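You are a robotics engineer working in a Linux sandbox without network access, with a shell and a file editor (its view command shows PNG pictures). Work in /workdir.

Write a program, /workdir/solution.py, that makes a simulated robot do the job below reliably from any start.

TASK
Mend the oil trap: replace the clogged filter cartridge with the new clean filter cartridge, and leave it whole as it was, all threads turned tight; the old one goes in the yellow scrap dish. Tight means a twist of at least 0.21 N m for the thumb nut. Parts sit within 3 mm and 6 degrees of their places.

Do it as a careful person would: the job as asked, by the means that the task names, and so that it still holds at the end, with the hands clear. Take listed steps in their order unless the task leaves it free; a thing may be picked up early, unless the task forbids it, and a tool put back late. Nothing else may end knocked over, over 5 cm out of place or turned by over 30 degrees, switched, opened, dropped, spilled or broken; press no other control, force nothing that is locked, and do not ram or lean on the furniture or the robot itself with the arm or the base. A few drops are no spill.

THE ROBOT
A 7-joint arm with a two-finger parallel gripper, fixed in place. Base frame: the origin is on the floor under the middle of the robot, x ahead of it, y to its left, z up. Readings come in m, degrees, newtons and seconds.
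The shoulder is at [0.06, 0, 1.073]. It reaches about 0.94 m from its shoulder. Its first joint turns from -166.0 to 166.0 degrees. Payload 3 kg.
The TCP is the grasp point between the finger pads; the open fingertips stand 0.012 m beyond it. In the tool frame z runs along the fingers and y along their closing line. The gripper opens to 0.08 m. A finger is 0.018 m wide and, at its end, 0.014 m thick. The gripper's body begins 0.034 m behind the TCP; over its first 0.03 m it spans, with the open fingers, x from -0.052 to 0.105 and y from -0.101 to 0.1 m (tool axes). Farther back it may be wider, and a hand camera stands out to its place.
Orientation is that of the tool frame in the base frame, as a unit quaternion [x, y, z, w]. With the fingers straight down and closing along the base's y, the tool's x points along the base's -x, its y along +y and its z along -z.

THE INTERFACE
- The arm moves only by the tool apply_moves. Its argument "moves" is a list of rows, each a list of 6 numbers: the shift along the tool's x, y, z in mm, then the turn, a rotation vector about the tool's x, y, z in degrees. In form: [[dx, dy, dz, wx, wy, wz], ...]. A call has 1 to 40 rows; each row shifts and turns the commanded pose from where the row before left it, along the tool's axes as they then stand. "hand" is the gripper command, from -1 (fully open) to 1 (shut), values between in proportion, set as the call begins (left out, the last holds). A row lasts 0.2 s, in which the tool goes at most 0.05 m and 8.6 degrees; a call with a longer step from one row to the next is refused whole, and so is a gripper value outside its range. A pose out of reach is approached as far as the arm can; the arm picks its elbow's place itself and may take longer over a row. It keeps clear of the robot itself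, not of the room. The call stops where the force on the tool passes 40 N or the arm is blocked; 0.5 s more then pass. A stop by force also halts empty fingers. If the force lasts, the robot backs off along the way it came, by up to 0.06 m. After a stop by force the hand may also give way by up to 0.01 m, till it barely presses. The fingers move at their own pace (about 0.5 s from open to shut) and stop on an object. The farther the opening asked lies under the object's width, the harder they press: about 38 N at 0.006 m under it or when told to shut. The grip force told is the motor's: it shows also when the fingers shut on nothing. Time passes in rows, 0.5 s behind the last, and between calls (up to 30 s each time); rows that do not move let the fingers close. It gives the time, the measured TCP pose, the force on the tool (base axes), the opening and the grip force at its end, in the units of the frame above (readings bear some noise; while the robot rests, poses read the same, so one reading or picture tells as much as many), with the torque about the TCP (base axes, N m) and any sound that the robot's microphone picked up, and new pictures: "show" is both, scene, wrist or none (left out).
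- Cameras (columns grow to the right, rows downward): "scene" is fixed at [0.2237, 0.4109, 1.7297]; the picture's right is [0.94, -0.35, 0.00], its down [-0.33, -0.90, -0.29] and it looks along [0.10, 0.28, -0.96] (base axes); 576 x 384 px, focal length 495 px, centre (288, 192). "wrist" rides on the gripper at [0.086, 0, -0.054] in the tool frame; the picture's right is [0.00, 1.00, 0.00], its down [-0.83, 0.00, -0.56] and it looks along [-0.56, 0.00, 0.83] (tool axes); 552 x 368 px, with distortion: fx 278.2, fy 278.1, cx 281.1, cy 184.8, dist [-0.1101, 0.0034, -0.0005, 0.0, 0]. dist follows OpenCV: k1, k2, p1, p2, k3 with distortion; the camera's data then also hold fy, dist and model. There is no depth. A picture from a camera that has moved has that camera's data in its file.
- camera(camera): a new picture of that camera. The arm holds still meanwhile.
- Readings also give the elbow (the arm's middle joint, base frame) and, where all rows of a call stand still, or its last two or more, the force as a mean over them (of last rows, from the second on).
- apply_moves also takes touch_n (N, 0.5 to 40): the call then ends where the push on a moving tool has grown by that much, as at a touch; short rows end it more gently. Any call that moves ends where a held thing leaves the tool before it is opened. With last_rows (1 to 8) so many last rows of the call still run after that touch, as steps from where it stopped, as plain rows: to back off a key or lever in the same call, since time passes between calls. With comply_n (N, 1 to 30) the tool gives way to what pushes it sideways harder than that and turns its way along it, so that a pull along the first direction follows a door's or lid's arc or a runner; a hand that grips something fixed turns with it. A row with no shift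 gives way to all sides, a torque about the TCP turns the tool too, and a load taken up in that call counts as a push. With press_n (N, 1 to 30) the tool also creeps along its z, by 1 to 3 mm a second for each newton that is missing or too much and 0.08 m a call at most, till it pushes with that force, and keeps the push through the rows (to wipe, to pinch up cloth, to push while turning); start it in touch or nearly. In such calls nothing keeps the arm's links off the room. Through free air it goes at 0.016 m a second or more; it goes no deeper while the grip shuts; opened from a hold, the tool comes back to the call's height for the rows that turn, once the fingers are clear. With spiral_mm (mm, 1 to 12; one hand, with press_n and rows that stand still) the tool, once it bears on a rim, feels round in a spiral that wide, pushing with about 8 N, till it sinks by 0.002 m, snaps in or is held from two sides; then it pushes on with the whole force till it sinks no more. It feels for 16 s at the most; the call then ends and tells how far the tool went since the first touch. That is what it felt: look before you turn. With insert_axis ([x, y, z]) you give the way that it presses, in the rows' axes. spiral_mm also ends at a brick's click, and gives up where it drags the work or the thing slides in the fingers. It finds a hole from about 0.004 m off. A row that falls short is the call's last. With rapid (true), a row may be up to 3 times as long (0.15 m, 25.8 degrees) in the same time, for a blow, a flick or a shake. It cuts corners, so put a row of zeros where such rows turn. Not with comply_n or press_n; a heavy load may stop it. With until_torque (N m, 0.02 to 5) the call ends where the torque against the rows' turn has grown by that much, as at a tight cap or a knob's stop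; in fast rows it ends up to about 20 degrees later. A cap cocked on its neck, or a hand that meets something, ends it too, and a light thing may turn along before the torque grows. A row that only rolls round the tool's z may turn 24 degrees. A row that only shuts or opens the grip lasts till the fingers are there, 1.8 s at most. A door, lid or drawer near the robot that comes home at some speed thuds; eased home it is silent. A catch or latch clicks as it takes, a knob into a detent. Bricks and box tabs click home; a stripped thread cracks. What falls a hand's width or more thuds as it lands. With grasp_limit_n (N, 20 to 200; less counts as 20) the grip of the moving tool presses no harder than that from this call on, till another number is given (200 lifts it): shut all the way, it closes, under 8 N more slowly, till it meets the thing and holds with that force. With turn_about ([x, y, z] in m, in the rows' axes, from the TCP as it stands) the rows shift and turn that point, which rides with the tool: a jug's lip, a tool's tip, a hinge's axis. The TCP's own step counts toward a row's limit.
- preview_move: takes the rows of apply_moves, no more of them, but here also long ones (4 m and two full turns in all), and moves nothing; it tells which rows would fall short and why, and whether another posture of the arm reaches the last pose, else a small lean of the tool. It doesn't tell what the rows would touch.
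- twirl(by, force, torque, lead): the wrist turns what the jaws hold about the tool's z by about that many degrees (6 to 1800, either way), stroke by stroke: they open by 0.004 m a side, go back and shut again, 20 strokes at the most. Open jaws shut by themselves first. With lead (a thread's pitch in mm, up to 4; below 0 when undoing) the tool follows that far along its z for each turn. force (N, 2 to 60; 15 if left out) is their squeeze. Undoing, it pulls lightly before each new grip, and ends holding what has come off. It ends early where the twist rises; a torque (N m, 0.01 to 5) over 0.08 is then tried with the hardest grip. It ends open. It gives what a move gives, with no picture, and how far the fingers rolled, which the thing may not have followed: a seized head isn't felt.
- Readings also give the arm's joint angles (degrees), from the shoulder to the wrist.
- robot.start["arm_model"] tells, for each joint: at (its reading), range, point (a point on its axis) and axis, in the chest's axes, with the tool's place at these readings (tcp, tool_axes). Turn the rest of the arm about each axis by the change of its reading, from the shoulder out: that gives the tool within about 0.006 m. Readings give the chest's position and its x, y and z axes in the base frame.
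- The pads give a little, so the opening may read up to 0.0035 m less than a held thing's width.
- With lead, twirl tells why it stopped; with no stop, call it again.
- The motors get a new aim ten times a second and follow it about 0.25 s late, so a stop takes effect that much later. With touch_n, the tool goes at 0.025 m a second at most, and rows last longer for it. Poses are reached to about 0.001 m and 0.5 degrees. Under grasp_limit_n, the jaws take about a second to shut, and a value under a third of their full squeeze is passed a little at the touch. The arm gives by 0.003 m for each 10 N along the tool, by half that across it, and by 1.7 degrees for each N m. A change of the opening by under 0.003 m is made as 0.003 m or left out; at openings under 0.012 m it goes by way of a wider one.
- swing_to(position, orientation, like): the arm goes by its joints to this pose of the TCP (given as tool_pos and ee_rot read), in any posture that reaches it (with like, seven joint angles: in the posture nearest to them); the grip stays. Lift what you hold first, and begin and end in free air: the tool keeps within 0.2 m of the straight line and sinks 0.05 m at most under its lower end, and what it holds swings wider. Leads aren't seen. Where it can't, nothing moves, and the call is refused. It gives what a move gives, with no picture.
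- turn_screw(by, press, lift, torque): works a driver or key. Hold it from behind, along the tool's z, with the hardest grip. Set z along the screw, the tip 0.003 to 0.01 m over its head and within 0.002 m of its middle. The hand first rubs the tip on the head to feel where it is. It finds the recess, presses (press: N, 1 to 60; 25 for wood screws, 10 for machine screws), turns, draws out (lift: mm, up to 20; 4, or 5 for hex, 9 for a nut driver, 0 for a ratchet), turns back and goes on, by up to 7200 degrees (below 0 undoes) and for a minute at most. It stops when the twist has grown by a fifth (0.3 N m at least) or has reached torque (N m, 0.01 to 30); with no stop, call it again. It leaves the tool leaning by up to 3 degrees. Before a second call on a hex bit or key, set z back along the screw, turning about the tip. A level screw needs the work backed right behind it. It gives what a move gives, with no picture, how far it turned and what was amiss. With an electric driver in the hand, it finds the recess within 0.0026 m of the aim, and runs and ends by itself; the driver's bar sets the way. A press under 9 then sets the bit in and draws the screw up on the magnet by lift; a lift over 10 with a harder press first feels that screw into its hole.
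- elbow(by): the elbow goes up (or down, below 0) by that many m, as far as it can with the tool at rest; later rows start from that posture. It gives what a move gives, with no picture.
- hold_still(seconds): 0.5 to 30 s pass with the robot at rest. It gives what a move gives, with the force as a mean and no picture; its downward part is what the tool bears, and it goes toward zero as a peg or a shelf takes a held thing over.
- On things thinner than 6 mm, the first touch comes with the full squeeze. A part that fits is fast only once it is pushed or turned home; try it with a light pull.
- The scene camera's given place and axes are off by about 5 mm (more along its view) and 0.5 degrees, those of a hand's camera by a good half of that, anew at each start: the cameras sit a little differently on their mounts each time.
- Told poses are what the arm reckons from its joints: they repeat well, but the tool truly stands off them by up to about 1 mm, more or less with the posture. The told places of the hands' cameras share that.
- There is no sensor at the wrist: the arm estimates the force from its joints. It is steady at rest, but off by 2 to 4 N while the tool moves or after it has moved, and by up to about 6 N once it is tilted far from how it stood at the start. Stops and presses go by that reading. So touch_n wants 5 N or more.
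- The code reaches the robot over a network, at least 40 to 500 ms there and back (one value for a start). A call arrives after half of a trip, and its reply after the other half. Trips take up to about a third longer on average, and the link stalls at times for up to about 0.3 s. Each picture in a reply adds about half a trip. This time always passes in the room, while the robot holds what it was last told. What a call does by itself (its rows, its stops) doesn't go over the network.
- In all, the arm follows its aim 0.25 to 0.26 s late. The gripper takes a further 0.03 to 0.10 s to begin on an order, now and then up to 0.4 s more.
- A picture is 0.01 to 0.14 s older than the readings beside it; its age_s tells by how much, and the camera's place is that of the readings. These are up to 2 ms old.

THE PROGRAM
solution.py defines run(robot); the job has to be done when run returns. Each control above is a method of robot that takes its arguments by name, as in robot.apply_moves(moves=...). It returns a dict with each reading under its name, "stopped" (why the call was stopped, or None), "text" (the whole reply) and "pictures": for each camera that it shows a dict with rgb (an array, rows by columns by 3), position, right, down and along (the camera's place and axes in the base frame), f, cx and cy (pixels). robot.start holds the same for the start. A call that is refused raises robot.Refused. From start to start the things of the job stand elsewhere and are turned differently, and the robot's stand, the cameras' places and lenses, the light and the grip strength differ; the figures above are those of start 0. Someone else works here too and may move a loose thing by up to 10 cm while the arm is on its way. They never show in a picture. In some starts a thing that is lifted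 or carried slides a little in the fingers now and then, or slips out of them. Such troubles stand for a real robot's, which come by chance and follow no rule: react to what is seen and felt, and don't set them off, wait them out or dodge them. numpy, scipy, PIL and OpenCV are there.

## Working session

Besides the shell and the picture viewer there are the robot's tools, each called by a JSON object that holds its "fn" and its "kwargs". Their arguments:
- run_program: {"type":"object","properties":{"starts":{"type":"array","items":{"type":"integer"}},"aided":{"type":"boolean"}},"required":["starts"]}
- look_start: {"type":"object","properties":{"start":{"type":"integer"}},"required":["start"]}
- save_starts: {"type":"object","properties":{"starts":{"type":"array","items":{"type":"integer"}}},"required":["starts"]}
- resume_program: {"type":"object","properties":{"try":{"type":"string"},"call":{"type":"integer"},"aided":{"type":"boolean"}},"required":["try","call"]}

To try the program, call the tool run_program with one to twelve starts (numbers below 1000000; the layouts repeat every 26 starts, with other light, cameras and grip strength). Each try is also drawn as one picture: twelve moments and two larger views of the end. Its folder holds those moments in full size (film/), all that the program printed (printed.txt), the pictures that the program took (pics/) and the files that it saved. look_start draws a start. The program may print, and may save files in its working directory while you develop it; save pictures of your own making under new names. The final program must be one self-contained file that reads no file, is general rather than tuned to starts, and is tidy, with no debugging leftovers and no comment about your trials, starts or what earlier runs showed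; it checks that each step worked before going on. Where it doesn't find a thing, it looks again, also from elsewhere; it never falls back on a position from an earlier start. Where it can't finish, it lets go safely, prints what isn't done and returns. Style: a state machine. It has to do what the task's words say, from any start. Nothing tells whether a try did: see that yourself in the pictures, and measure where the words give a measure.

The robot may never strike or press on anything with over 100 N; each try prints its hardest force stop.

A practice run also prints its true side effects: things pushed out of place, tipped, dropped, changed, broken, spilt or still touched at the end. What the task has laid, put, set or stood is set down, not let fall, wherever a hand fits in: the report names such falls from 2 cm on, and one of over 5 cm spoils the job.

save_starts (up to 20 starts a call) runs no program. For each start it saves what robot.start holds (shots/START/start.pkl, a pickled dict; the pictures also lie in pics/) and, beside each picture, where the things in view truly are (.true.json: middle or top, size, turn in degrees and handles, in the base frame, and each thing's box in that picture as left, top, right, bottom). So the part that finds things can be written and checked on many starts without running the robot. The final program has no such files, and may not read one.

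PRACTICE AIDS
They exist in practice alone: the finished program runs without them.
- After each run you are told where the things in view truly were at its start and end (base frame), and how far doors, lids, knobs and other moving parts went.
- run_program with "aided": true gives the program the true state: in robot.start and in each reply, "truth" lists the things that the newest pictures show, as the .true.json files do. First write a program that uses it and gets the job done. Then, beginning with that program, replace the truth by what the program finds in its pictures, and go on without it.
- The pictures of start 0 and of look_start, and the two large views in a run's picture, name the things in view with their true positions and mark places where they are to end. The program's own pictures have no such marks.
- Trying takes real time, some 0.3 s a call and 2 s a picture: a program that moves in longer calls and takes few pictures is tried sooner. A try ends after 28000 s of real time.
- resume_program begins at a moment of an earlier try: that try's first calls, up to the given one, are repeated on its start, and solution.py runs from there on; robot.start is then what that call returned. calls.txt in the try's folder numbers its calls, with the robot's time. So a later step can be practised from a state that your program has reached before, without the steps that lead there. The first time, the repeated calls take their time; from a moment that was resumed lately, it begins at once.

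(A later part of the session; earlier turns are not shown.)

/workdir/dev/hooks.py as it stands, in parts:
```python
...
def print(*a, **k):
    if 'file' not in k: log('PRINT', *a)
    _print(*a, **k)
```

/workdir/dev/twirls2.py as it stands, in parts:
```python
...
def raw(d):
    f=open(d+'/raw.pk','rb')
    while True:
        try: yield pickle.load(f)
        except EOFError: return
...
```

```bash
cd /workdir && cat src/i_nuts.py && cat src/f_bench.py | head -300
```

```text
# ------------------------------------------------------------------ the nuts

STROKE_ROLLS = (-75, 165)  # a stroke turns the hand from one of these rolls to the other
STROKE = STROKE_ROLLS[1] - STROKE_ROLLS[0]
# N m, all above the 0.21 asked for. Where the fingers slip on a tight nut, the next one is tried.
TIGHTENING_TORQUES = (0.3, 0.3, 0.3, 0.27, 0.24, 0.24, 0.225, 0.225)
TORQUE_LIMIT = 0.5  # spares the thread
TWIRL_SQUEEZE = 25  # N, with which the fingers slip over a nut before the trap turns along


def height_of(nut):
    """How far above its seat a nut is on its stud."""
    return (nut.local - nut.seat)[2, 3]


class Threads:
    """Turns the thumb nuts stroke by stroke, and follows their height with the hand's camera."""

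    def __init__(self, handling):
        self.handling = handling
        self.arm, self.bench, self.eyes = handling.arm, handling.bench, handling.eyes
        self.seats_gauged = set()
        self.centred = True  # whether the last stroke ran true

    def reach_round(self, nut, roll):
        self.handling.reach_round(nut, lambda: [self.bench.grip(nut, azimuth(nut.middle) + roll, 0)])

    def swing(self, nut, roll):
        """Opens the fingers and turns them round the nut."""
        self.arm.fingers(nut.width + 0.012, then=self.arm.rolling(roll - self.arm.roll))

    def gauge(self, nut, rolls):
        """Measures a nut from both ends of a stroke, and centres the fingers on it."""
        looks = []
        for roll in rolls:
            self.swing(nut, roll)
            view = self.eyes.view()
            looks.append((view, self.eyes.blockers(view, nut)))
        pose = self.eyes.gauge(looks, nut)
        if pose is None:
            raise Trouble(f"the {nut.name} does not show on its stud")
        shift = (pose - nut.pose)[:3, 3]
        self.bench.trap.put(frame(shift * (1, 1, 0)) @ self.bench.trap.pose)
        nut.local = raised(nut.local, shift[2])
        if nut.name not in self.seats_gauged:
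            self.seats_gauged.add(nut.name)
            nut.seat = nut.local
        self.arm.go(self.bench.grip(nut, heading_of(self.arm.aim), 0))

    def stroke(self, nut, degrees, press=0.0):
        """Grips the nut and turns it, anticlockwise from above, along its thread."""
        rise, push = degrees / 360 * THREAD_PITCH, [[0.0, 0.0, 1000 * press, 0.0, 0.0, 0.0]] * bool(press)
        free = self.arm.fingers(0, then=push + self.arm.rolling(degrees, rise) + list(np.negative(push).tolist()))
        if not free or not self.handling.grasps(nut):
            self.handling.release(nut)
            raise Trouble(f"the {nut.name} does not turn")
        nut.local = raised(nut.local, rise)
        self.centred = length((self.arm.pose - self.arm.aim)[:2, 3]) < 0.002

    def comes_off(self, nut):
        """Grips the nut and pulls lightly; if it follows, it is in the hand."""
        self.arm.fingers(0)
        start, gripping = self.arm.aim, self.arm.pose
        self.arm.send(rows_between(start, raised(start, 0.003), 0.002))
        if (self.arm.pose - gripping)[2, 3] > 0.0022 and self.handling.grasps(nut):
            nut.holder, nut.local, nut.fallen_at = self.arm, inverse(gripping) @ nut.pose, None
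            return True
        self.arm.send(rows_between(self.arm.aim, start, 0.002))
        return False

    def undo(self, nut):
        """Turns a nut off its stud and ends with it in the hand."""
        self.reach_round(nut, STROKE_ROLLS[1])
        for count in range(18):
            if count % 3 and self.centred:
                self.swing(nut, STROKE_ROLLS[0])
            else:
                self.gauge(nut, STROKE_ROLLS[::-1])
            if height_of(nut) > THREAD_LENGTH - THREAD_PITCH / 4 and self.comes_off(nut):
                return
            self.stroke(nut, STROKE)
        self.handling.release(nut)
        raise Trouble(f"the {nut.name} does not come off its thread")

    def run_down(self, nut, height):
        """Turns a nut down its stud to a height above its seat; it is pressed until the thread has taken."""
        self.reach_round(nut, STROKE_ROLLS[0])
        taken = False
        for count in range(24):
            if count % 3 and self.centred and taken:
                self.swing(nut, STROKE_ROLLS[1])
            else:
                self.gauge(nut, STROKE_ROLLS)
                taken = height_of(nut) < THREAD_LENGTH - THREAD_PITCH / 2
            degrees = (height_of(nut) - height) / THREAD_PITCH * 360
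            if degrees > 20:
                self.stroke(nut, -min(degrees, STROKE), 0.0 if taken else 0.0015)
            if degrees <= STROKE:
                return self.handling.release(nut)
        self.handling.release(nut)
        raise Trouble(f"the {nut.name} does not go down its thread")

    def twirl(self, nut, torque):
        """Turns a nut on by half a turn at most; tells whether it is down and the wrist has felt the torque."""
        self.reach_round(nut, STROKE_ROLLS[0])
        self.gauge(nut, STROKE_ROLLS)
        reply = self.arm.robot.twirl(by=180, lead=1000 * THREAD_PITCH, torque=torque, force=TWIRL_SQUEEZE)
        self.arm.note(reply)
        self.handling.withdraw()
        self.swing(nut, np.clip(self.arm.roll, *STROKE_ROLLS))
        return "rose to the torque" in reply["text"] and height_of(nut) < 2 * THREAD_PITCH

    def tighten(self, nut):
        if not any(self.twirl(nut, torque) for torque in TIGHTENING_TORQUES):
            raise Trouble(f"the {nut.name} has not come tight")
        nut.local = nut.seat

    def nip_up(self, nut):
        """The wrist feels the torque only roughly, so a tight nut is turned on until the fingers slip over it."""
        self.twirl(nut, TORQUE_LIMIT)
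        nut.local = nut.seat


# ----------------------------------------------------------------- the bench

HAND_ROOM = 0.005  # the least room that a planned pose leaves round the hand
EASY_REACH = 0.75  # a thing that topples this far from the shoulder can still be taken up
MAT_MARGIN = 0.075  # the mat under the board shows round it by this much at most
LEAFLET_FOOT = 0.19  # the leaflet stands at least this far behind the board's middle
LYING = tilted(90)
STAND_UP_PITCH = -28.0
TOPPLE = 14.0  # a hand that is short of room leaves out this much of a quarter turn, and the thing topples the rest
TILTS = {NUT: (0, TOPPLE, 90, 90 + TOPPLE, 180), CLEAN: (0, TOPPLE, 90), BOWL: (0, 90, 180)}  # for setting down
RIM_CLEARANCE = 0.0145  # a fallen thing may be gripped by its ends this much higher, as over the dish's rim
PUSH_OPENING, PUSH_LIFT, PUSH_STROKE = 0.04, 0.008, 0.03  # with which a finger pushes the bar over
BAR_OFFSETS = (0, 0.03, -0.03, 0.05, -0.05)  # from its middle, at which the loose bar may be gripped or touched
ROLLS = np.arange(ROLL_RANGE[0] + 5, ROLL_RANGE[1], 10)  # that are tried where the hand is free to turn


def thinned(places, count):
    """At most so many of the places: the first ones, and ever fewer of the later ones."""
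    return places[np.unique(np.geomspace(1, len(places) + 1, count).astype(int))[:-1] - 1]


def crosswise(held):
    """Which of the tool's x (0) and y (1) runs across the axis of a round thing that is held so."""
    return int(abs(held[1, 2]) < 0.7)


def nearest_first(places, here):
    turned = np.abs(wrap(bearing(places[:, :3, 0].T) - bearing(here[:3, 0])))
    return places[np.argsort(length((places - here)[:, :3, 3]) + 0.0007 * turned)]


class Thing:
    """A thing of the job. It rests on the bench, sits on the trap or is in the hand."""

    def __init__(self, name, shape, width=0.0, grip_height=0.0, seat=None, squeeze=200):
        self.name, self.shape, self.width, self.grip_height = name, shape, width, grip_height
        self.seat, self.squeeze = None if seat is None else frame(seat), squeeze
        self.holder, self.local = None, None
        self.fallen_at = None  # where it has dropped out of the fingers, until they have it true again
        self.misses = []  # where it was seen, but the fingers have shut on nothing
        self.outlined = not shape.glass  # whether its edges tell where the trap is, as they do until it is taken off

    @property
    def pose(self):
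        """None as long as the thing has not been seen."""
        if self.holder is None:
            return self.local
        return None if self.holder.pose is None else self.holder.pose @ self.local

    @property
    def middle(self):
        return carry(self.pose, self.shape.middle)

    @property
    def lying(self):
        return self.shape.lies(self.pose)

    @property
    def askew(self):
        return not close_by(self.pose, self.shape.levelled(self.pose), np.inf, 10 if self.shape is NUT else 5)

    @property
    def awry(self):
        """Whether a grip on it would not be true enough to fit it."""
        return self.askew or self.shape is NUT and lean(self.pose) > 45

    @property
    def fallen(self):
        return self.fallen_at is not None

    @property
    def tumbled(self):
        """Whether it is looked for in all attitudes; glass shows too faintly for that."""
        return self.fallen and not self.shape.glass

    def is_ruled_out(self, pose):
        """Whether the fingers have shut on nothing more than once where it would be at a pose."""
        return sum(length(carry(pose, self.shape.middle) - miss) < self.shape.half_width for miss in self.misses) > 1

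    def is_endwise(self, tool):
        """Whether the fingers of a tool close on its end faces."""
        return abs(tool[:3, 1] @ self.pose[:3, 2]) > 0.7

    def width_for(self, tool):
        return self.shape.height if self.is_endwise(tool) else self.width

    def opening_for(self, tool):
        return min(FULL_OPENING, self.width_for(tool) + (0.019 if self.shape.glass else 0.014))

    def follow(self, tool, pose):
        """Where a tool belongs now that was placed for the thing at another pose."""
        if self.shape.round and not self.lying:
            return frame((self.pose - pose)[:3, 3]) @ tool
        return self.pose @ inverse(pose) @ tool

    def put(self, pose, holder=None):
        self.holder, self.local = holder, pose if holder is None else inverse(holder.pose) @ pose

    @contextmanager
    def supposed_at(self, place):
        actual = self.holder, self.local
        self.put(place)
        yield
        self.holder, self.local = actual

    def is_part_of(self, thing):
        return thing is self or thing is self.holder


class Bench:
    """What is known of the things, and the choice of grips and places that this allows."""

    def __init__(self):
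        self.board = Thing("board", BOARD)
        self.dish = Thing("scrap dish", DISH)
        self.trap = Thing("oil trap", BASE, 0.026, BAR_SEAT + 0.0135)
        self.clean = Thing("clean cartridge", CLEAN, 0.038, 0.041, UP * RECESS_FLOOR, 25)
        self.clogged = Thing("clogged cartridge", CLOGGED, 0.038, 0.041, UP * RECESS_FLOOR, 25)
        self.bowl = Thing("bowl", BOWL, 0.058, 0.049, UP * RECESS_FLOOR, 25)
        self.bar = Thing("clamp bar", BAR, 0.026, 0.0135, UP * BAR_SEAT)
        self.nuts = [Thing(name, NUT, 0.028, 0.0145, (side * STUD_SPACING, 0, NUT_SEAT))
                     for name, side in (("first thumb nut", -1), ("second thumb nut", 1))]
        for part in (self.clogged, self.bowl, self.bar, *self.nuts):
            part.holder, part.local = self.trap, part.seat
        self.peg = Thing("board's peg", PEG, 0.024)
        self.peg.holder, self.peg.local = self.board, frame((0.162, -0.07, 0))
        self.things = [self.dish, self.trap, self.clean, self.clogged, self.bowl, self.bar, *self.nuts]
        self.mat_views = []
        self.blocked = []  # shapes and poses at which setting a thing down has failed
        self.barred = []  # leaning poses of the tool that the arm could not get into

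    def others(self, thing):
        """The shapes and poses of all known things but this one and its parts."""
        return [(other.shape, other.pose) for other in self.things
                if not other.is_part_of(thing) and other.pose is not None]

    def whole(self, thing):
        """A thing's shape with the parts that sit on it."""
        shape = thing.shape
        for part in self.things:
            if part.holder is thing:
                shape = shape.with_part(part.shape, part.local, part.outlined)
        return shape

    def fixtures(self, thing):
        """The board's peg, and the leaflet as near as it can be with the thing in front of it."""
        foot = LEAFLET_FOOT
        if thing.holder is None and thing.pose is not None:
            foot = max(foot, carry(inverse(self.board.pose) @ thing.pose, thing.shape.skin)[:, 1].max() + 0.006)
        return [(PEG, self.peg.pose), (LEAFLET, self.board.pose @ frame((0, foot, 0)))]

    def obstacles(self, thing):
        """What a thing and the hand at it keep clear of, with the clogged cartridge's future place."""
        to_come = self.dish_places()[:1] if self.clogged.holder is self.trap and thing is not self.clogged else []
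        return self.others(thing) + self.fixtures(thing) + [(CLOGGED, place) for place in to_come]

    def inside(self, thing, points):
        """How far inside a thing's footprint the points lie."""
        return -thing.shape.solids[0].beside(carry(inverse(thing.pose), points))

    def floor(self, points, thing=None):
        """The height of what a thing would stand on at these points."""
        overhang = 0.008 if thing is None else 0.6 * thing.shape.half_width
        height = BOARD_TOP - BOARD_THICKNESS * (self.inside(self.board, points) < -overhang)
        if thing not in (None, self.dish, self.trap):
            ledges = [(self.trap, BLOCK_TOP), (self.bar, BAR.height)] * thing.fallen
            for support, top in [(self.dish, DISH_FLOOR), *ledges]:
                if support.pose is not None and support is not thing:
                    height = np.where(self.inside(support, points) > 0, support.pose[2, 3] + top, height)
        return height

    def could_be(self, thing, pose):
        """Whether a thing at a pose would touch the bench or another thing, without being sunk in any of them."""
        skin, middle = carry(pose, thing.shape.skin), carry(pose, thing.shape.middle)
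        gaps = [(skin[:, 2] - self.floor(skin).min()).min(), max(0, (skin[:, 2] - self.floor(skin)).min())]
        for shape, place in self.others(thing):
            room = min(gap(thing.shape, pose, shape, place) + 0.001,
                       shape.distance(carry(inverse(place), middle)) - 0.005)
            gaps.append(max(0, room) if shape is DISH else room)
        return -0.0035 < min(gaps) < 0.005

    def bed(self, thing):
        """Takes a thing that seems nearly level for level, and one that seems nearly on the floor for on it."""
        if not thing.askew:
            pose = thing.shape.levelled(thing.pose)
            height = underside(thing.shape, pose) - self.floor(thing.middle, thing)
            thing.put(raised(pose, -height * (abs(height) < 0.004)))

    def on_mat(self, points):
        """Whether a picture has shown the bare mat at these points."""
        return np.max([view.sample(view.project(points), view.mat) for view in self.mat_views], 0) > 0.5

    def room(self, thing, tool, opening=None):
        """The room round the open hand at a thing, and round the wrist of a leaning one, counted up to 2 cm. The
        fingertips may seem to reach a little below a held thing."""
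        hand = hand_shape(opening or thing.opening_for(tool))
        skin = carry(tool, hand.skin)
        behind_tips = skin[hand.skin[:, 2] < -0.03]
        lowest = skin[:, 2].min() + 0.0025 * (thing.holder not in (None, self.trap))
        gaps = [gap(hand, tool, shape, pose) for shape, pose in [*self.obstacles(thing), (BOARD, self.board.pose)]
                if summit(shape, pose) > lowest and length((pose - tool)[:2, 3]) < shape.span + 0.16]
        if lean(tool) < 165:
            wrist = wrist_for(tool)
            gaps += [gap(WRIST, wrist, shape, pose) for shape, pose in self.others(thing)
                     if summit(shape, pose) > underside(WRIST, wrist) - 0.02]
        return min(0.02, (behind_tips[:, 2] - self.floor(behind_tips)).min(), *gaps)

    def roomiest(self, thing, tools, roll=45, opening=None):
        """Those poses of the tool that are in reach and leave room, the best first."""
        rated = [(self.room(thing, tool, opening), tool) for tool in tools
                 if in_reach(tool) and not any(close_by(tool, barred, 0.08, 20) for barred in self.barred)]
        rated.sort(key=lambda pair: abs(roll_of(pair[1]) - roll) * 2e-5 + abs(pair[1][2, 1]) * 0.03 - pair[0])
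        return [tool for room, tool in rated if room >= HAND_ROOM]

    def grip(self, thing, heading, pitch):
        """The tool's pose for gripping a thing; a lying one is taken near its top or by both ends, by the upright
        hand with the fingertips higher than the board's peg. The hand tilts with a thing that is askew."""
        shape, axes, level = thing.shape, tool_axes(heading, pitch), thing.shape.levelled(thing.pose)
        if thing.lying:
            above_axis = 0.0025 if abs(pitch) > 5 and shape.round else max(0.0025, 0.0235 - shape.half_width)
            along = shape.middle if thing.is_endwise(axes) else max(shape.height - 0.017, shape.height / 1.5) * UP
            point = carry(level, along) - above_axis * axes[:, 2]
        else:
            height = max(thing.grip_height, 0.0015 + np.abs(axes[2]) @ (0.009, 0, FINGERTIP))
            point = carry(level, shape.middle) - shape.middle + height * UP
        return thing.pose @ inverse(level) @ frame(point, axes)

    def grips(self, thing, steepest=40):
        """The grips that a thing allows where it is, the most upright first."""
        level, shifts = thing.shape.levelled(thing.pose), [np.zeros(3)]
        if not thing.shape.round:
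            headings = bearing(level[:3, 0]) + np.array([0, 180])
        elif thing.lying:
            headings = bearing(level[:3, 2]) + np.arange(0, 360, 180 if thing.shape.glass else 90)
        else:
            headings = azimuth(thing.middle) + ROLLS
        if thing is self.bar and thing.holder is None:
            shifts = np.outer(BAR_OFFSETS, thing.pose[:3, 0])
        for pitch, shift in product(range(0, (10 if thing is self.trap else steepest) + 1, 10), shifts):
            tools = [frame(shift) @ self.grip(thing, heading, way) for heading in headings for way in {pitch, -pitch}]
            higher = [raised(tool, RIM_CLEARANCE) for tool in tools
                      if thing.fallen and thing.is_endwise(tool) and thing.shape.half_width > RIM_CLEARANCE]
            yield from (tool for tool in self.roomiest(thing, tools) or self.roomiest(thing, higher)
                        if gap(hand_shape(thing.opening_for(tool)), tool, thing.shape, thing.pose) > 0.003)

    def touches(self, thing):
        """The poses at which one fingertip of the wide open hand lies on a thing, the most upright first. A leaning
        fingertip would wedge in the bore of a standing cartridge."""
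        shape = thing.shape
        pitches = [0] if shape in (CLEAN, CLOGGED) and not thing.lying else (0, 20, -20, 40, -40, 55)
        peak = thing.middle + (shape.half_width * UP if thing.lying else shape.middle)
        if thing.askew and shape.round:
            peak = max(carry(thing.pose, shape.skin), key=lambda point: point[2])
        for pitch, offset in product(pitches, [0] if shape.round else BAR_OFFSETS):
            top, headings = peak + offset * thing.pose[:3, 0], azimuth(thing.middle) + ROLLS
            if thing.lying and shape.round:
                headings = bearing(thing.pose[:3, 2]) + np.arange(0, 360, 180 if pitch else 10)
            tips = [(-0.009 * np.sign(pitch), side * (FULL_OPENING / 2 + 0.007), FINGERTIP) for side in (-1, 1)]
            tools = [frame(top, tool_axes(heading, pitch)) @ inverse(frame(tip))
                     for heading in headings for tip in tips]
            yield from self.roomiest(thing, tools, opening=FULL_OPENING)[:12]

    def righting_grips(self, thing):
        """The grips from which a swing of the hand stands a round thing up, or lays it down if it is on its head."""
        level = thing.shape.levelled(thing.pose)
        if not thing.shape.round or lean(level) < 45:
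            return []
        if thing.lying:
            grips = [self.grip(thing, bearing(-level[:3, 2]), STAND_UP_PITCH + short) for short in (0, TOPPLE)]
            return self.roomiest(thing, grips[:1]) or self.roomiest(thing, grips[1:] * (thing is self.clean))
        pitch = STAND_UP_PITCH + 90 - TOPPLE * (thing.shape is NUT)
        return self.roomiest(thing, [self.grip(thing, heading, pitch) for heading in azimuth(thing.middle) + ROLLS])

    def push_over(self, thing):
        """Where the stroke of the open hand begins and ends that tips the bar from its edge on to its underside, and
        where the bar then lies; None where there is no room for that."""
        if thing is not self.bar or thing.holder or not thing.lying or self.propped(thing):
            return None
        shape, way = thing.shape, -thing.pose[:3, 2]
        place = upright(*thing.pose[:3, 3] + shape.half_width * (way - UP), bearing(thing.pose[:3, 0]))
        if self.footing(shape, carry(place, shape.skin)[None])[0] > 0.02 \
                and all(gap(shape, place, *obstacle) > 0.012 for obstacle in self.obstacles(thing)):
            for grip in self.grips(thing, 0):
                stroke = [frame(PUSH_LIFT * UP + share * PUSH_STROKE * way) @ grip for share in (0, 1)]
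                if len(self.roomiest(thing, stroke, opening=PUSH_OPENING)) == 2:
                    return *stroke, place
        return None

    def propped(self, thing):
        """Whether a loose thing has come to rest on something else, or leaning against it."""
        return thing.askew or underside(thing.shape, thing.pose) > self.floor(thing.middle) + DISH_FLOOR + 0.006

    def can_grip(self, thing, steepest=40):
        return next(self.grips(thing, steepest), None) is not None

    def handy(self, thing):
        """Whether a thing stands where the upright hand can take it."""
        return not thing.lying and not self.propped(thing) and self.can_grip(thing, 0)
```

```bash
cd /workdir && sed -n 300,460p src/f_bench.py && cat src/b_parts.py
```

```text
        return not thing.lying and not self.propped(thing) and self.can_grip(thing, 0)

    def holds(self, thing, held, goal, roll=45):
        """The tool's poses that bring a thing, held so, to a goal; the best first."""
        spins = [0]
        if thing.shape.round and abs(goal[2, 2]) > 0.99:
            spins = roll - roll_of(goal @ inverse(held)) + np.arange(0, 360, 10)
        elif thing.shape.round:
            spins = np.array([0, 180]) - bearing(held[crosswise(held)])
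        tools = goal @ yawed(spins) @ inverse(held)
        return self.roomiest(thing, tools, roll, thing.opening_for(thing.pose @ inverse(held)))

    def hold_like(self, thing, goal, tool):
        """The hold nearest to this pose of the tool that brings a held thing to a goal."""
        if thing.shape.round:
            axis = crosswise(thing.local)
            goal = goal @ upright(0, 0, 0, bearing(tool[:3, axis] @ goal[:3, :3]) - bearing(thing.local[axis]))
        return goal @ inverse(thing.local)

    def footing(self, shape, outlines):
        """The room that the edges of the board, or of the mat, leave round each of a shape's outlines. On the mat,
        it counts for less toward the table's edge."""
        depth = self.inside(self.board, outlines)
        surroundings = outlines + 0.012 * (outlines - outlines.mean(1, keepdims=True)) / shape.span
        surroundings[..., 2] = BOARD_TOP - BOARD_THICKNESS
        on_mat = (depth.max(1) < -0.01) & (depth.min(1) > -MAT_MARGIN) & self.on_mat(surroundings).all(1)
        return np.where(on_mat, 0.021 + 0.1 * (MAT_MARGIN + depth.min(1)), np.minimum(0.05, 3 * depth.min(1)))

    def places(self, thing, tilt=0, taken=()):
        """Free places on the board or the mat for a thing at a tilt, the roomiest first."""
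        shape = thing.shape
        points = grid(self.board.pose[:3, 3], 0.36, 0.01)
        points[:, 2] = self.floor(points)
        points = points[(radius(points) > 0.4) & (radius(points) < 0.78)]
        attitudes = yawed([0] if shape.round and tilt % 180 == 0 else range(0, 360, 15), tilted(tilt))
        places = posed(points - UP * underside(shape, attitudes[0] @ frame(-shape.middle)), attitudes)
        places = places @ frame(-shape.middle)
        skin = shape.skin[::len(shape.skin) // 24]
        room = in_batches(lambda some: self.footing(shape, carry_all(some, skin)), places)
        places, room = places[room > 0.02], room[room > 0.02]
        outline = carry_all(places, skin)
        for other, pose in [*self.obstacles(thing), *self.blocked, *taken]:
            points = carry(inverse(pose), outline)
            for solid in other.solids:
                room = np.minimum(room, (solid.distance if lean(pose) > 45 else solid.beside)(points).min(1))
        far = np.maximum(radius(places[:, :3, 3]) - 0.7, 0)
        order = np.argsort(0.01 * length((places - self.trap.pose)[:, :2, 3]) + 0.3 * far - room)
        return places[order[room[order] > 0.012]]

    def righting_room(self, thing):
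        """The room that the hand has for setting a thing right where it is, halved for a grip that falls short of
        a quarter turn. It is 0 where the thing can only be taken elsewhere, and less where not even that."""
        if self.push_over(thing):
            return np.inf
        for grip in self.righting_grips(thing):
            return self.room(thing, grip) / (2 if lean(grip) > 160 else 1)
        return 0.0 if self.can_grip(thing, 0) else -np.inf

    def parking(self, thing):
        """Places for a held thing, as upright as its grip allows, that leave room for the parts still to come off
        and for the clean cartridge. At each tilt, those where the hand is short of room come last."""
        taken, tool = [], thing.holder.pose
        for part in (self.bar, self.bowl):
            if part.holder is self.trap:
                taken += [(part.shape, place) for place in self.places(part, taken=taken)[:1]]
        waiting = self.clean.holder is None and self.clean.pose is not None and self.handy(self.clean)
        for tilt, reserved in product(TILTS.get(thing.shape, (0, 90)), [taken, []] if taken else [[]]):
            narrow = []
            for place in thinned(self.places(thing, tilt, reserved), 1500 if tilt % 180 else 150):
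                for hold in self.holds(thing, thing.local, place, roll_of(tool))[:1]:
                    room = self.room(thing, hold, thing.opening_for(tool))
                    with thing.supposed_at(thing.shape.levelled(place)):
                        if waiting and not self.handy(self.clean):
                            continue
                        room = room if tilt < 45 else self.righting_room(thing)
                    if room > 2 * HAND_ROOM:
                        yield place
                    elif room >= 0:
                        narrow.append((round(room, 3), place))
            yield from (place for _, place in sorted(narrow, key=lambda pair: -pair[0]))

    def dish_places(self):
        """Places for a cartridge on the dish's floor: standing, from its middle toward the robot, or else lying."""
        feet = self.dish.pose[:3, 3] + DISH_FLOOR * UP + np.outer([0, 0.01, 0.02, 0.03], inward(self.dish.middle))
        lying = posed(feet[:1] + CLOGGED.half_width * UP, yawed(range(0, 360, 45), LYING)) @ frame(-CLOGGED.middle)
        return [frame(foot) for foot in feet if self.inside(self.dish, foot) > 0.032] + [*lying]

    def stud_reach(self, pose):
        return radius(carry(pose, [nut.seat[:3, 3] for nut in self.nuts])).max()

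    def way_is_free(self, thing, place, fixed=()):
        """Whether a thing can go straight to a place without coming closer to the other things or the fixed ones."""
        path = [blend(thing.pose, place, share) for share in np.linspace(0, 1, 7)]
        for other in [*self.others(thing), *fixed]:
            gaps = [gap(thing.shape, pose, *other) for pose in path]
            if gaps[-1] < 0.003 or min(gaps) < min(0.008, gaps[0], gaps[-1]) - 0.001:
                return False
        return True

    def can_slide(self, thing, place):
        """Whether a thing can slide straight to a place, staying on the board or on the mat."""
        depth, present = (self.inside(self.board, carry(pose, thing.shape.skin)).min() for pose in (place, thing.pose))
        if underside(thing.shape, place) > BOARD_TOP - BOARD_THICKNESS / 2:
            return depth > min(0, present) and self.inside(self.board, carry(place, thing.shape.middle)) > 0.01 \
                and self.way_is_free(thing, place, self.fixtures(thing))
        return depth > -MAT_MARGIN and self.way_is_free(thing, place, [*self.fixtures(thing), (BOARD, self.board.pose)])

    def trap_place(self):
        """The nearest place for the trap at which both nuts are well in reach, and from where it does not keep the
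        hand from the clean cartridge. None if there is no such place."""
        here, footprint = self.trap.pose, BASE.solids[0].rim(0, 0.02)[0]
        for place in nearest_first(posed(grid(here[:3, 3], 0.16, 0.01), yawed(range(-24, 25, 8), here[:3, :3])), here):
            if self.stud_reach(place) < 0.78 and self.inside(self.board, carry(place, footprint)).min() > 0.003 \
                    and all(gap(BASE, place, *obstacle) > 0.02 for obstacle in self.obstacles(self.trap)) \
                    and self.way_is_free(self.trap, place):
                with self.trap.supposed_at(place):
                    if self.can_grip(self.clean):
                        return place
        return None

    def peg_grip(self, point):
        """A grip with which the hand can take the board's peg to a point; None if there is none."""
        shift = frame(point - self.peg.middle)
        return next((grip for grip in self.grips(self.peg, 20) if in_reach(shift @ grip)), None)

    def way_in(self, thing, tool):
        """The tool's poses that lift a held thing on a slant, in from the edge of the arm's reach as far as there is
        room. There are none for a thing that is well in reach."""
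        toward, lift = inward(thing.middle), 1.5 * BOARD_THICKNESS
        for way, rise in product(np.arange(radius(thing.middle) - EASY_REACH, 0.025, -0.02), (0.04, 0.08, 0.12)):
            shifts = [frame(lift * UP + share * (way * toward + rise * UP)) for share in np.linspace(0, 1, 12)]
            gaps = [self.room(thing, shift @ tool) for shift in shifts[1:]]
            gaps += [gap(thing.shape, shift @ thing.pose, *other) for shift in shifts for other in self.others(thing)]
            if min(gaps) > 2 * HAND_ROOM and in_reach(shifts[-1] @ tool):
                return shifts[0] @ tool, shifts[-1] @ tool
        return ()

    def way_out(self, thing):
        """A touch on a thing's top, and the nearest place where it is easily gripped to which that can draw it.
        A lying thing is drawn lengthways, so that it does not roll. None if there is no such way."""
        here, touches = thing.pose, [*islice(self.touches(thing), 40)]
        points = grid(here[:3, 3], 0.15, 0.012)
        if thing.lying and thing.shape.round:
            points = carry(here, np.outer(np.arange(-0.15, 0.15, 0.008), UP))
        for place in nearest_first(posed(points, [here]), here):
            if touches and self.can_slide(thing, place):
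                with thing.supposed_at(place):
                    room = max((self.room(thing, grip) for grip in self.grips(thing, 40 * thing.lying)), default=0)
                if room > (1.4 if thing.lying else 2) * HAND_ROOM:
                    shifts = [frame((place - here)[:3, 3] * share) for share in np.linspace(1, 0.1, 7)]
                    for touch in touches:
                        if all(self.roomiest(thing, [shift @ touch], opening=FULL_OPENING) for shift in shifts):
                            return touch, place
        return None

    def can_get_at(self, thing):
        return self.can_grip(thing) or self.way_out(thing) is not None


# ----------------------------------------------------------------- the things
# Each thing's frame stands in the middle of its foot; lengths are in metres.

def ramp(value, low, high):
    return np.clip((value - low) / (high - low), 0, 1)


def tones(rgb):
    """Brightness, blueness and greenness of colours."""
    red, green, blue = np.moveaxis(np.log(rgb + 6.0), -1, 0)
    return rgb[..., 1], blue - red, green - (red + blue) / 2


def slate(light, blue, green):
    return ramp(blue, -0.12, -0.02) * ramp(blue, 0.75, 0.6) * ramp(light, 165, 145) * ramp(light, 40, 55) \
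        * ramp(np.abs(green), 0.12, 0.08)


def cobalt(light, blue, green):
    return ramp(blue, 0.1, 0.55) * ramp(light, 35, 50)


def yellow(light, blue, green):
    return ramp(green, 0.13, 0.22) * ramp(blue, -0.3, -0.5)


def pale(light, blue, green):
    return ramp(light, 85, 130) * ramp(blue, -0.5, -0.35) * ramp(np.abs(green), 0.12, 0.07)


def charcoal(light, blue, green):
    return ramp(light, 150, 120) * ramp(blue, 0.2, 0.05) * ramp(blue, -0.55, -0.4) * ramp(np.abs(green), 0.14, 0.08)


def ashen(light, blue, green):
    return ramp(light, 15, 30) * ramp(blue, 0.2, 0.08) * ramp(blue, -0.6, -0.45) * ramp(np.abs(green), 0.13, 0.08)


def smoky(light, blue, green):
    return ramp(blue, -0.45, -0.3) * ramp(blue, 0.6, 0.5) * ramp(light, 150, 130) * ramp(light, 30, 45) \
        * ramp(green, -0.08, 0.03)


def brown(light, blue, green):
    return ramp(blue, -0.1, -0.3) * ramp(green, 0.2, 0.13)


def mint(light, blue, green):
    return ramp(green, 0.06, 0.1) * ramp(blue, -0.55, -0.45)


def ring(radius, z, spacing=0.002, at=(0, 0)):
    return Solid(z, z, radius=radius, at=at).rim(z, spacing)


def patch(half_x, half_y, z, count=(4, 3)):
    return [(x, y, z) for x in np.linspace(-half_x, half_x, count[0]) for y in np.linspace(-half_y, half_y, count[1])]


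BOARD_TOP = 0.728
BOARD_THICKNESS = 0.008
STUD_SPACING = 0.056
STUD_TOP = 0.117
BLOCK_TOP = 0.0344
RECESS_FLOOR = 0.027
BAR_SEAT = 0.093
NUT_SEAT = 0.105
THREAD_LENGTH = 0.007
THREAD_PITCH = 0.00125
DISH_FLOOR = 0.004
FINGERTIP = 0.012


def board_shape():
    slab = Solid(-BOARD_THICKNESS, 0, (0.25, 0.155))
    return Shape([slab], [slab.rim(0, 0.01)], spots=patch(0.235, 0.14, 0, (9, 6)), paint=slate)


def leaflet_shape():
    """The leaflet leans back from its foot, behind the board; the board's y points away from the robot."""
    return Shape([Solid(0, top, (0.25, 0.01), at=(0, y)) for y, top in ((0.01, 0.04), (0.035, 0.11), (0.065, 0.26))])


def base_shape():
    block = Solid(0, BLOCK_TOP, (0.078, 0.046))
    barbs = Solid(0.01, 0.026, (0.101, 0.007))
    studs = [Solid(BLOCK_TOP, STUD_TOP, radius=0.004, at=(side * STUD_SPACING, 0)) for side in (-1, 1)]
    lines = [block.rim(BLOCK_TOP, 0.003), block.rim(0, 0.006), ring(0.0305, BLOCK_TOP, 0.004)]
    return Shape([block, barbs, *studs], lines, spots=patch(0.06, 0.037, BLOCK_TOP, (4, 2)), paint=pale, crisp=0.75)


def bar_shape():
    bar = Solid(0, 0.012, (0.071, 0.013))
    holes = [ring(0.0058, 0.012, 0.0015, (side * STUD_SPACING, 0)) for side in (-1, 1)]
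    return Shape([bar], [bar.rim(0.012, 0.002), bar.rim(0, 0.003), *holes], spots=patch(0.035, 0.007, 0.012, (5, 2)),
                 paint=cobalt)


def nut_shape():
    head, hub = Solid(0.005, 0.015, radius=0.0141), Solid(0, 0.005, radius=0.008)
    lines = [head.rim(0.015, 0.0015), head.rim(0.005, 0.002), ring(0.0045, 0.015, 0.001), ring(0.0045, 0, 0.001)]
    return Shape([head, hub], lines, [head], ring(0.009, 0.015, 0.008)[0], charcoal, crisp=0.58)


def cartridge_shape(paint):
    caps = [Solid(0, 0.0033, radius=0.0189), Solid(0.0467, 0.05, radius=0.0189)]
    pleats = Solid(0.0033, 0.0467, radius=0.0183)
    lines = [ring(0.0189, z) for z in (0, 0.0467, 0.05)] + [ring(0.0073, z) for z in (0, 0.05)]
    spots = np.vstack([ring(0.011, z, 0.02)[0] for z in (0.012, 0.03, 0.046)])
    return Shape([*caps, pleats], lines, [pleats], spots, paint, crisp=0.6)


def bowl_shape():
    wall, crown = Solid(0, 0.0615, radius=0.029), Solid(0.0615, 0.066, radius=0.0255)
    lines = [wall.rim(0, 0.002), wall.rim(wall.top, 0.002), crown.rim(crown.top, 0.002)]
    spots = np.vstack([ring(0.018, z, 0.02)[0] for z in (0.015, 0.035, 0.055)])
    return Shape([wall, crown], lines, [wall], spots, smoky, glass=True, crisp=0.36)


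def dish_shape():
    tray = Solid(0, 0.024, (0.032, 0.047), 0.018)
    return Shape([tray], [tray.rim(0.024, 0.004)], spots=patch(0.025, 0.04, 0.016), paint=yellow)


def finger_solids(opening):
    """Each finger steps outward from its pad toward the gripper's body."""
    steps = ((-0.005, FINGERTIP, 0, 0.0137), (-0.012, -0.005, 0.009, 0.0195), (-0.019, -0.012, 0.012, 0.024),
             (-0.034, -0.019, 0.004, 0.027))
    return [Solid(foot, top, (0.009, (far - near) / 2), at=(0, side * (opening + near + far) / 2))
            for side in (-1, 1) for foot, top, near, far in steps]


@cache
def hand_shape(opening):
    body = Solid(-0.11, -0.035, (0.018, 0.09), 0.01)
    plug = Solid(-0.11, -0.05, (0.012, 0.017), at=(-0.04, 0))
    camera = Solid(-0.11, -0.05, (0.038, 0.016), at=(0.067, 0))
    wrist = Solid(-0.25, -0.11, radius=0.06)
    return Shape([*finger_solids(opening), body, plug, camera, wrist])


BOARD, BASE, BAR, NUT, BOWL, DISH = board_shape(), base_shape(), bar_shape(), nut_shape(), bowl_shape(), dish_shape()
CLEAN, CLOGGED, LEAFLET = cartridge_shape(ashen), cartridge_shape(brown), leaflet_shape()
WRIST = Shape([Solid(-0.055, 0.125, radius=0.043)])  # the housing at the forearm's end
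PEG = Shape([Solid(0, 0.006, radius=0.012)])  # on the board; twice its real width, for the doubt about its place
```

```bash
cd /workdir && cat dev/r.py | head -120; W=260 dev/lg 095_start562 154 182 all
```

```text
"offline replay: J,v = at('020_start3', 18)"
import sys,os,subprocess; sys.path.insert(0,'/workdir/dev')
import pickle,glob,json,time,numpy as np,cv2
src=''.join(open(f).read() for f in sorted(glob.glob('/workdir/src/*.py')))+open('/workdir/dev/hooks.py').read()
exec(compile(src,'prog','exec'),globals())
print=_print
np.set_printoptions(precision=2,suppress=True,linewidth=200)
class FakeRobot:
    start=dict(tool_pos=[0,0,1],ee_rot=[0,1,0,0],width=0.08); start['joint angles']=[0]*7
    class Refused(Exception): pass
def at(run,n):
    d=f'/workdir/runs/{run}'; s=pickle.load(open(f'{d}/v_{n:03d}.pkl','rb')); J=Dev.job=Job(FakeRobot()); restore(J,s,d); Dev.truth=s['truth']
    vs=[r[0] for r in raw(run) if r[1]=="camera"]; f=sorted(glob.glob(f"{d}/pics/*.json"),key=lambda f:int(os.path.basename(f).split("_")[0]))[vs.index(n)-len(vs)]
    P=json.load(open(f)); P['rgb']=cv2.imread(f[:-4]+'png')[:,:,::-1]
    v=View(P); v.raw=P['rgb']; v.told=v.pose.copy(); v.pose=v.pose@J.eyes.corrections[s['camera']]; v.truth=s['truth']
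    return J,v
def views(run): return sorted(int(os.path.basename(f)[2:-4]) for f in glob.glob(f'/workdir/runs/{run}/v_*.pkl'))
def true_pose(thing):
    ts=[t for t in Dev.truth if t['name']==TRUE[thing.name]]
    if not ts: return None
    t=min(ts,key=lambda t:length(thing.middle-t.get('centre',t.get('top'))))
    return upright(*(np.array(t['centre'])-thing.shape.middle),t['yaw'])
def draw(sightings,x,scale=3,im=None):
    v=sightings[0].view
    if im is None: im=cv2.resize(v.raw[:,:,::-1].copy(),None,fx=scale,fy=scale,interpolation=cv2.INTER_CUBIC)
    for s in sightings:
        m=s.misfit(x); px=s.view.pixels(carry(s.placed(x),s.points))
        for p,e,t in zip(px,m,s.trust):
            cv2.circle(im,tuple(int(round(c*16)) for c in (p+0.5)*scale-0.5),16,(0,255,0) if abs(e)<0.7 and t>0.4 else (0,255,255) if abs(e)<1.5 and t>0.2 else (0,0,255),-1,cv2.LINE_AA,4)
    return im
def overlay(v,shape,pose,bl=(),scale=3,im=None):
    I=inverse(v.pose); s=Sighting(v,shape,lambda x:I@pose,[(a,I@b) for a,b in bl]); s.measure(0,2)
    return draw([s],0,scale,im=im)
def cut(im,v,p,r=70,scale=3):
    c=np.clip(v.project(np.array(p)),r,[v.rgb.shape[1]-r,v.rgb.shape[0]-r]).astype(int)
    return im[(c[1]-r)*scale:(c[1]+r)*scale,(c[0]-r)*scale:(c[0]+r)*scale]
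def sheet(ims,cols,out='/tmp/a.png'):
    H=max(i.shape[0] for i in ims);W=max(i.shape[1] for i in ims)
    ims=[np.pad(i,((0,H-i.shape[0]),(0,W-i.shape[1]),(0,0))) for i in ims]
    while len(ims)%cols: ims.append(ims[0]*0)
    cv2.imwrite(out,np.vstack([np.hstack(ims[i:i+cols]) for i in range(0,len(ims),cols)]))
@cache
def raw(run):
    f=open(f'/workdir/runs/{run}/raw.pk','rb'); out=[]
    while True:
        try: out.append(pickle.load(f))
        except EOFError: return out
def st(run,name):
    d=f'/workdir/runs/{run}'; s=pickle.load(open(glob.glob(f'{d}/st_{name}*.pkl')[0],'rb')); J=Dev.job=Job(FakeRobot()); restore(J,s,d); Dev.truth=s['truth']; return J
[154 304] . apply 1 [0. 0. 0. 0. 0. 0.] {'hand': -0.3, gl: 200} -> [128.1 734. 774. ] F [-1.1, 0.5, 0.6] w 0.0515
[155 306] . apply 7 [ 1.1 0.8 -106.4 0. 0. 0. ] {} -> [128.1 733.9 880.1] F [0.3, 0.9, -0.3] w 0.0515
[156 306] spot clogged cartridge 1.27 [1.27] err [ 0. -0.1 0. ]
[156 306] let_go clogged cartridge err [ 0. -0.1 0. ]
[156 306] ===== FIT_CLEAN
[157 308] . apply 1 [0. 0. 0. 0. 0. 0.] {'hand': -0.3, gl: 200} -> [128.1 733.9 880.1] F [0.3, 0.7, -0.1] w 0.0515
[158 310] . apply 11 [ -62. -343.2 -1.8 0.8 -0.3 -62.8] {} -> [486.2 658. 880.4] F [-0.3, 0.4, 0.1] w 0.0515
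[159 310] spot clean cartridge 1.36 [1.36] err [ 0.1 0.1 -0. ]
[160 311] . apply 1 [ 1.1 -0.3 -0. 0.1 -0. 0.2] {} -> [487.4 657.3 880.7] F [-0.5, 0.2, -0.2] w 0.0515
[161 316] . apply 24 [ 0.1 0.2 111.5 0. -0. -0. ] {'touch_n': 11} -> [487.6 656.7 769.6] F [1.0, 0.7, -0.8] w 0.0515
[163 318] . apply 1 [0. 0. 0. 0. 0. 0.] {'hand': 1.0, gl: 25} -> [489. 657.1 770.4] F [0.3, 1.1, -0.6] w 0.0377 ['stopped in row 1: the force on the tool passed its limit at 40 N (the readings are from after the stop); the commanded pose is now the measured on
[163 318] clasp clean cartridge w 0.0377 err [-0.2 -0.1 -2. ] tool-err [0.1 0.2 2. ] local [-0.8 -0.1 42.4]
[164 321] !! TRUE clean cartridge in hand [-206.9 -96.3 140.9 -0.5] [0.486, 0.658, 0.753] 0 -88.0
[164 321] . apply 15 [ 119.7 187.7 -139.5 0. -0.2 57. ] {} -> [269.9 578.6 909.5] F [-0.4, 0.1, 0.8] w 0.0377
[165 321] see_held clean cartridge None [0.98, 0.29, 0.26, 0.44] err [-215.4 -78.8 139.1] tilt 0.5/0 tool-err [ 206.9 96.3 -140.9] local [-0.8 -0.1 42.4]
[165 321] spot oil trap 1.18 [1.18] err [-0.6 -0.3 -0.5] dyaw 0.4
[166 323] !! TRUE clean cartridge in hand [-206.9 -98.2 139.7 -0.3] [0.486, 0.658, 0.753] 0 -88.0
[166 323] . apply 1 [-0.5 -0.1 0. -0.2 0.2 -0. ] {} -> [269.5 579.3 909.2] F [-0.7, 0.1, 0.7] w 0.0377
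[167 323] !! TRUE clean cartridge in hand [-208. -96.6 137.6 -0.4] [0.486, 0.658, 0.753] 0 -88.0
[167 323] . apply 1 [-0.8 -1.1 -0.7 -0.2 0.2 0.2] {} -> [271.1 579.4 909.9] F [-0.9, 0.1, 0.6] w 0.0377
[168 328] !! TRUE clean cartridge in hand [-207. -96.2 52.8 -0.4] [0.486, 0.658, 0.753] 0 -88.0
[168 328] . apply 18 [ 0.1 -0.3 84.5 0.1 -0.2 -0.1] {'touch_n': 11} -> [271.3 579.7 824.6] F [0.0, 0.6, 0.8] w 0.0377
[169 328] see_held clean cartridge None [0.16, 0.16, 0.49] err [-214.3 -77.7 54.2] tilt 0.4/0 tool-err [207. 96.2 -52.8] local [-0.8 -0.1 42.4]
[169 328] spot oil trap 1.10 [1.1] err [-0.6 -0.2 -0.5] dyaw 0.4
[170 329] . apply 1 [ 0.3 -0. 0. 0.1 -0.1 -0.1] {} -> [270.9 579.8 824.6] F [-0.1, 0.7, 0.3] w 0.0377
[171 332] !! TRUE clean cartridge in hand [-207. -96.5 19.1 -0.1] [0.486, 0.658, 0.753] 0 -88.0
[171 332] . apply 16 [ 0.2 -0.3 36.4 -0. 0. -0. ] {'touch_n': 7} -> [270.9 579.2 789.5] F [0.9, 1.0, 0.4] w 0.0377
[171 332] lower clean cartridge above -7.9 err [-214.6 -78.2 19.1] tilt 0.1/0 tool-err [207. 96.5 -19.1] local [-0.8 -0.1 42.4]
[172 338] !! TRUE clean cartridge in hand [-207.1 -96.6 138.7 -0.1] [0.486, 0.658, 0.753] 0 -88.0
[172 338] . apply 26 [ -0.1 0.2 -120.9 0. 0. 0. ] {'touch_n': 22} -> [270.9 578.9 909.1] F [-0.4, 0.9, 0.3] w 0.0377
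[173 340] !! TRUE clean cartridge in hand [-291.6 -270.9 138.7 -0.1] [0.486, 0.658, 0.753] 0 -88.0
[173 340] . apply 5 [132.9 103.3 -0.5 -0.1 0.1 -15. ] {} -> [105.6 539.3 909.3] F [-0.7, 1.1, 0.0] w 0.0377
[174 341] !! TRUE clean cartridge in hand [-289. -270.1 139. -0.1] [0.486, 0.658, 0.753] 0 -88.0
[174 341] . apply 1 [-1.6 -0.2 -1.1 -0.1 0. 0.1] {} -> [107.8 541.7 910.5] F [-0.9, 0.6, -0.2] w 0.0377
[175 341] see_held clean cartridge None [0.13, 0.19, 0.28] err [-377.9 -115.6 140.1] tilt 0.1/0 tool-err [ 289. 270.1 -139. ] local [-0.8 -0.1 42.4]
[176 342] . apply 1 [ 0.8 0.3 0. 0. -0. -0. ] {} -> [106.7 540.7 910.4] F [-0.6, 0.6, -0.1] w 0.0377
[177 350] !! TRUE clean cartridge in hand [-289.9 -270.4 -10. -0.1] [0.486, 0.658, 0.753] 0 -88.0
[177 350] . apply 39 [ 0.1 -0.5 149. 0. -0. -0. ] {'touch_n': 7} -> [106.5 541.4 761.5] F [-1.4, -0.2, -0.2] w 0.0377
[177 350] lower clean cartridge above -8.9 err [-379.2 -115.9 -8.9] tilt 0.1/0 tool-err [289.9 270.4 10. ] local [-0.8 -0.1 42.4]
[177 350] PRINT Trying to fit the clean cartridge: the clean cartridge does not come to rest at its place.
[177 350] ===== RECOVER
[178 357] !! TRUE clean cartridge in hand [-290. -271. 140.4 -0.1] [0.486, 0.658, 0.753] 0 -88.0
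[178 357] . apply 31 [ -0. 0.7 -148.9 0. 0. 0. ] {'touch_n': 22} -> [106.5 541.3 911.9] F [-1.8, -0.4, -0.6] w 0.0377
[178 357] ===== FIT_CLEAN
[179 359] !! TRUE clean cartridge in hand [-354.7 -69.9 141.2 -0.4] [0.486, 0.658, 0.753] 0 -88.0
[179 359] . apply 6 [-60.4 37. 0.9 0.1 -0.2 41.4] {} -> [126.5 610.5 910.8] F [-0.7, 1.7, 0.1] w 0.0377
[180 359] see_held clean cartridge None [0.44, 0.44, 0.42] err [-358.7 -47.3 140.4] tilt 0.4/0 tool-err [ 354.7 69.9 -141.2] local [-0.8 -0.1 42.4]
[181 360] . apply 1 [ 0.1 0.3 -0. -0.2 0. 0.1] {} -> [126.4 610.5 910.9] F [-0.9, 1.9, -0.7] w 0.0377
[182 369] !! TRUE clean cartridge in hand [-355.6 -69.7 -9.4 -0.2] [0.486, 0.658, 0.753] 0 -88.0
[182 369] . apply 39 [ 0. -0.3 149.3 0.1 -0. -0.1] {'touch_n': 7} -> [125.9 611.5 761.8] F [-0.5, 0.4, -0.8] w 0.0377
[182 369] lower clean cartridge above -8.6 err [-359.4 -46.2 -8.6] tilt 0.2/0 tool-err [355.6 69.7 9.4] local [-0.8 -0.1 42.4]
[182 369] PRINT Trying to fit the clean cartridge: the clean cartridge does not come to rest at its place.
[182 369] ===== RECOVER
```

```bash
cd /workdir && cat > /tmp/q.py <<'E'
import sys; sys.path.insert(0,"/workdir/dev"); from r import *
R=raw('095_start562')
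for r in R:
    if r[0] in (161,163,164,166,171):
        print(r[0],r[1],{k:v for k,v in r[2].items() if k!='moves'} if isinstance(r[2],dict) else r[2])
        print('   ',r[3]['text'] if isinstance(r[3],dict) else r[3])
E
python3 /tmp/q.py; ls runs/095_start562 | head -20; cat runs/095_start562/printed.txt | tail -5
```

```text
161 apply_moves {'touch_n': 11}
    time_s: 316.5
tool_pos: [0.4876, 0.6567, 0.7696]
ee_rot: [0.777, -0.629, 0.0, 0.001]
wrist_force: [1.0, 0.7, -0.8]
moment: [-0.29, 0.07, 0.12]
width: 0.0515
grip_force: 0.1
joint angles: [51.9, 70.1, 9.6, 51.4, -10.5, 59.3, -41.3]
elbow: [0.2499, 0.264, 1.1039]
joints allow a turn about the tool's z of: [170.0, -180.0]
chest position: [0.0, -0.0001, 1.0731]
chest axes: [[1.0, 0.0, 0.0], [0.0, 1.0, 0.0], [0.0, 0.0, 1.0]]
163 apply_moves {'hand': 1.0, 'grasp_limit_n': 25}
    time_s: 317.7
tool_pos: [0.489, 0.6571, 0.7704]
ee_rot: [0.777, -0.629, -0.001, 0.001]
wrist_force: [0.3, 1.1, -0.6]
mean force: [1.46, 0.53, 0.0]
moment: [-0.27, 0.03, -0.02]
width: 0.0377
grip_force: 18.1
joint angles: [51.9, 70.4, 9.6, 50.8, -10.5, 59.6, -41.5]
elbow: [0.2499, 0.264, 1.1019]
joints allow a turn about the tool's z of: [170.0, -180.0]
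chest position: [0.0, -0.0001, 1.0731]
chest axes: [[1.0, 0.0, 0.0], [0.0, 1.0, 0.0], [0.0, 0.0, 1.0]]
stops so far: 1, the hardest at 40 N
stopped in row 1: the force on the tool passed its limit at 40 N (the readings are from after the stop); the commanded pose is now the measured one
164 apply_moves {}
    time_s: 321.4
tool_pos: [0.2699, 0.5786, 0.9095]
ee_rot: [-0.383, 0.924, 0.0, 0.004]
wrist_force: [-0.4, 0.1, 0.8]
moment: [-0.09, -0.07, 0.03]
width: 0.0377
grip_force: 0.1
joint angles: [64.2, 23.0, 6.2, 112.7, -3.9, 44.2, 27.7]
elbow: [0.1389, 0.1831, 1.332]
joints allow a turn about the tool's z of: [100.0, -270.0]
chest position: [0.0, -0.0001, 1.0731]
chest axes: [[1.0, 0.0, 0.0], [0.0, 1.0, 0.0], [0.0, 0.0, 1.0]]
stops so far: 1, the hardest at 40 N
166 apply_moves {}
    time_s: 322.6
tool_pos: [0.2695, 0.5793, 0.9092]
ee_rot: [-0.385, 0.923, 0.0, 0.002]
wrist_force: [-0.7, 0.1, 0.7]
moment: [0.0, -0.08, -0.03]
width: 0.0377
grip_force: 0.0
joint angles: [64.1, 23.1, 6.4, 112.4, -3.8, 44.5, 27.4]
elbow: [0.1389, 0.1829, 1.3311]
joints allow a turn about the tool's z of: [100.0, -270.0]
chest position: [0.0, -0.0001, 1.0731]
chest axes: [[1.0, 0.0, 0.0], [0.0, 1.0, 0.0], [0.0, 0.0, 1.0]]
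stops so far: 1, the hardest at 40 N
171 apply_moves {'touch_n': 7}
    time_s: 332.5
tool_pos: [0.2709, 0.5792, 0.7895]
ee_rot: [-0.383, 0.924, 0.001, 0.0]
wrist_force: [0.9, 1.0, 0.4]
moment: [-0.29, 0.01, 0.12]
width: 0.0377
grip_force: 0.1
joint angles: [65.9, 36.6, 4.1, 111.4, -4.5, 32.1, 27.8]
elbow: [0.159, 0.2351, 1.278]
joints allow a turn about the tool's z of: [130.0, -270.0]
chest position: [0.0, -0.0001, 1.0731]
chest axes: [[1.0, 0.0, 0.0], [0.0, 1.0, 0.0], [0.0, 0.0, 1.0]]
stops so far: 1, the hardest at 40 N
calls.txt
film
film.png
log.txt
mat.pkl
pics
printed.txt
raw.pk
solution.py
st_000_SURVEY.pkl
st_002_CALIBRATE.pkl
st_011_BRING_TRAP_NEAR.pkl
st_011_READY_CARTRIDGE.pkl
st_011_UNDO_NUTS.pkl
st_114_LIFT_BAR.pkl
st_128_LIFT_BOWL.pkl
st_142_SCRAP_CLOGGED.pkl
st_156_FIT_CLEAN.pkl
st_177_RECOVER.pkl
st_178_FIT_CLEAN.pkl
Trying to fit the clean cartridge: the clean cartridge does not come to rest at its place.
Trying to fit the clean cartridge: the clean cartridge does not come to rest at its place.
Trying to fit the clean cartridge: the clean cartridge does not come to rest at its place.
Not done: fit the clean cartridge; gather the fallen parts; fit the bowl; fit the clamp bar; screw on the thumb nuts; tighten the thumb nuts; put the trap back; put the board back; check the work.
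calls 229 sim 531s real 609s cpu 32s
```

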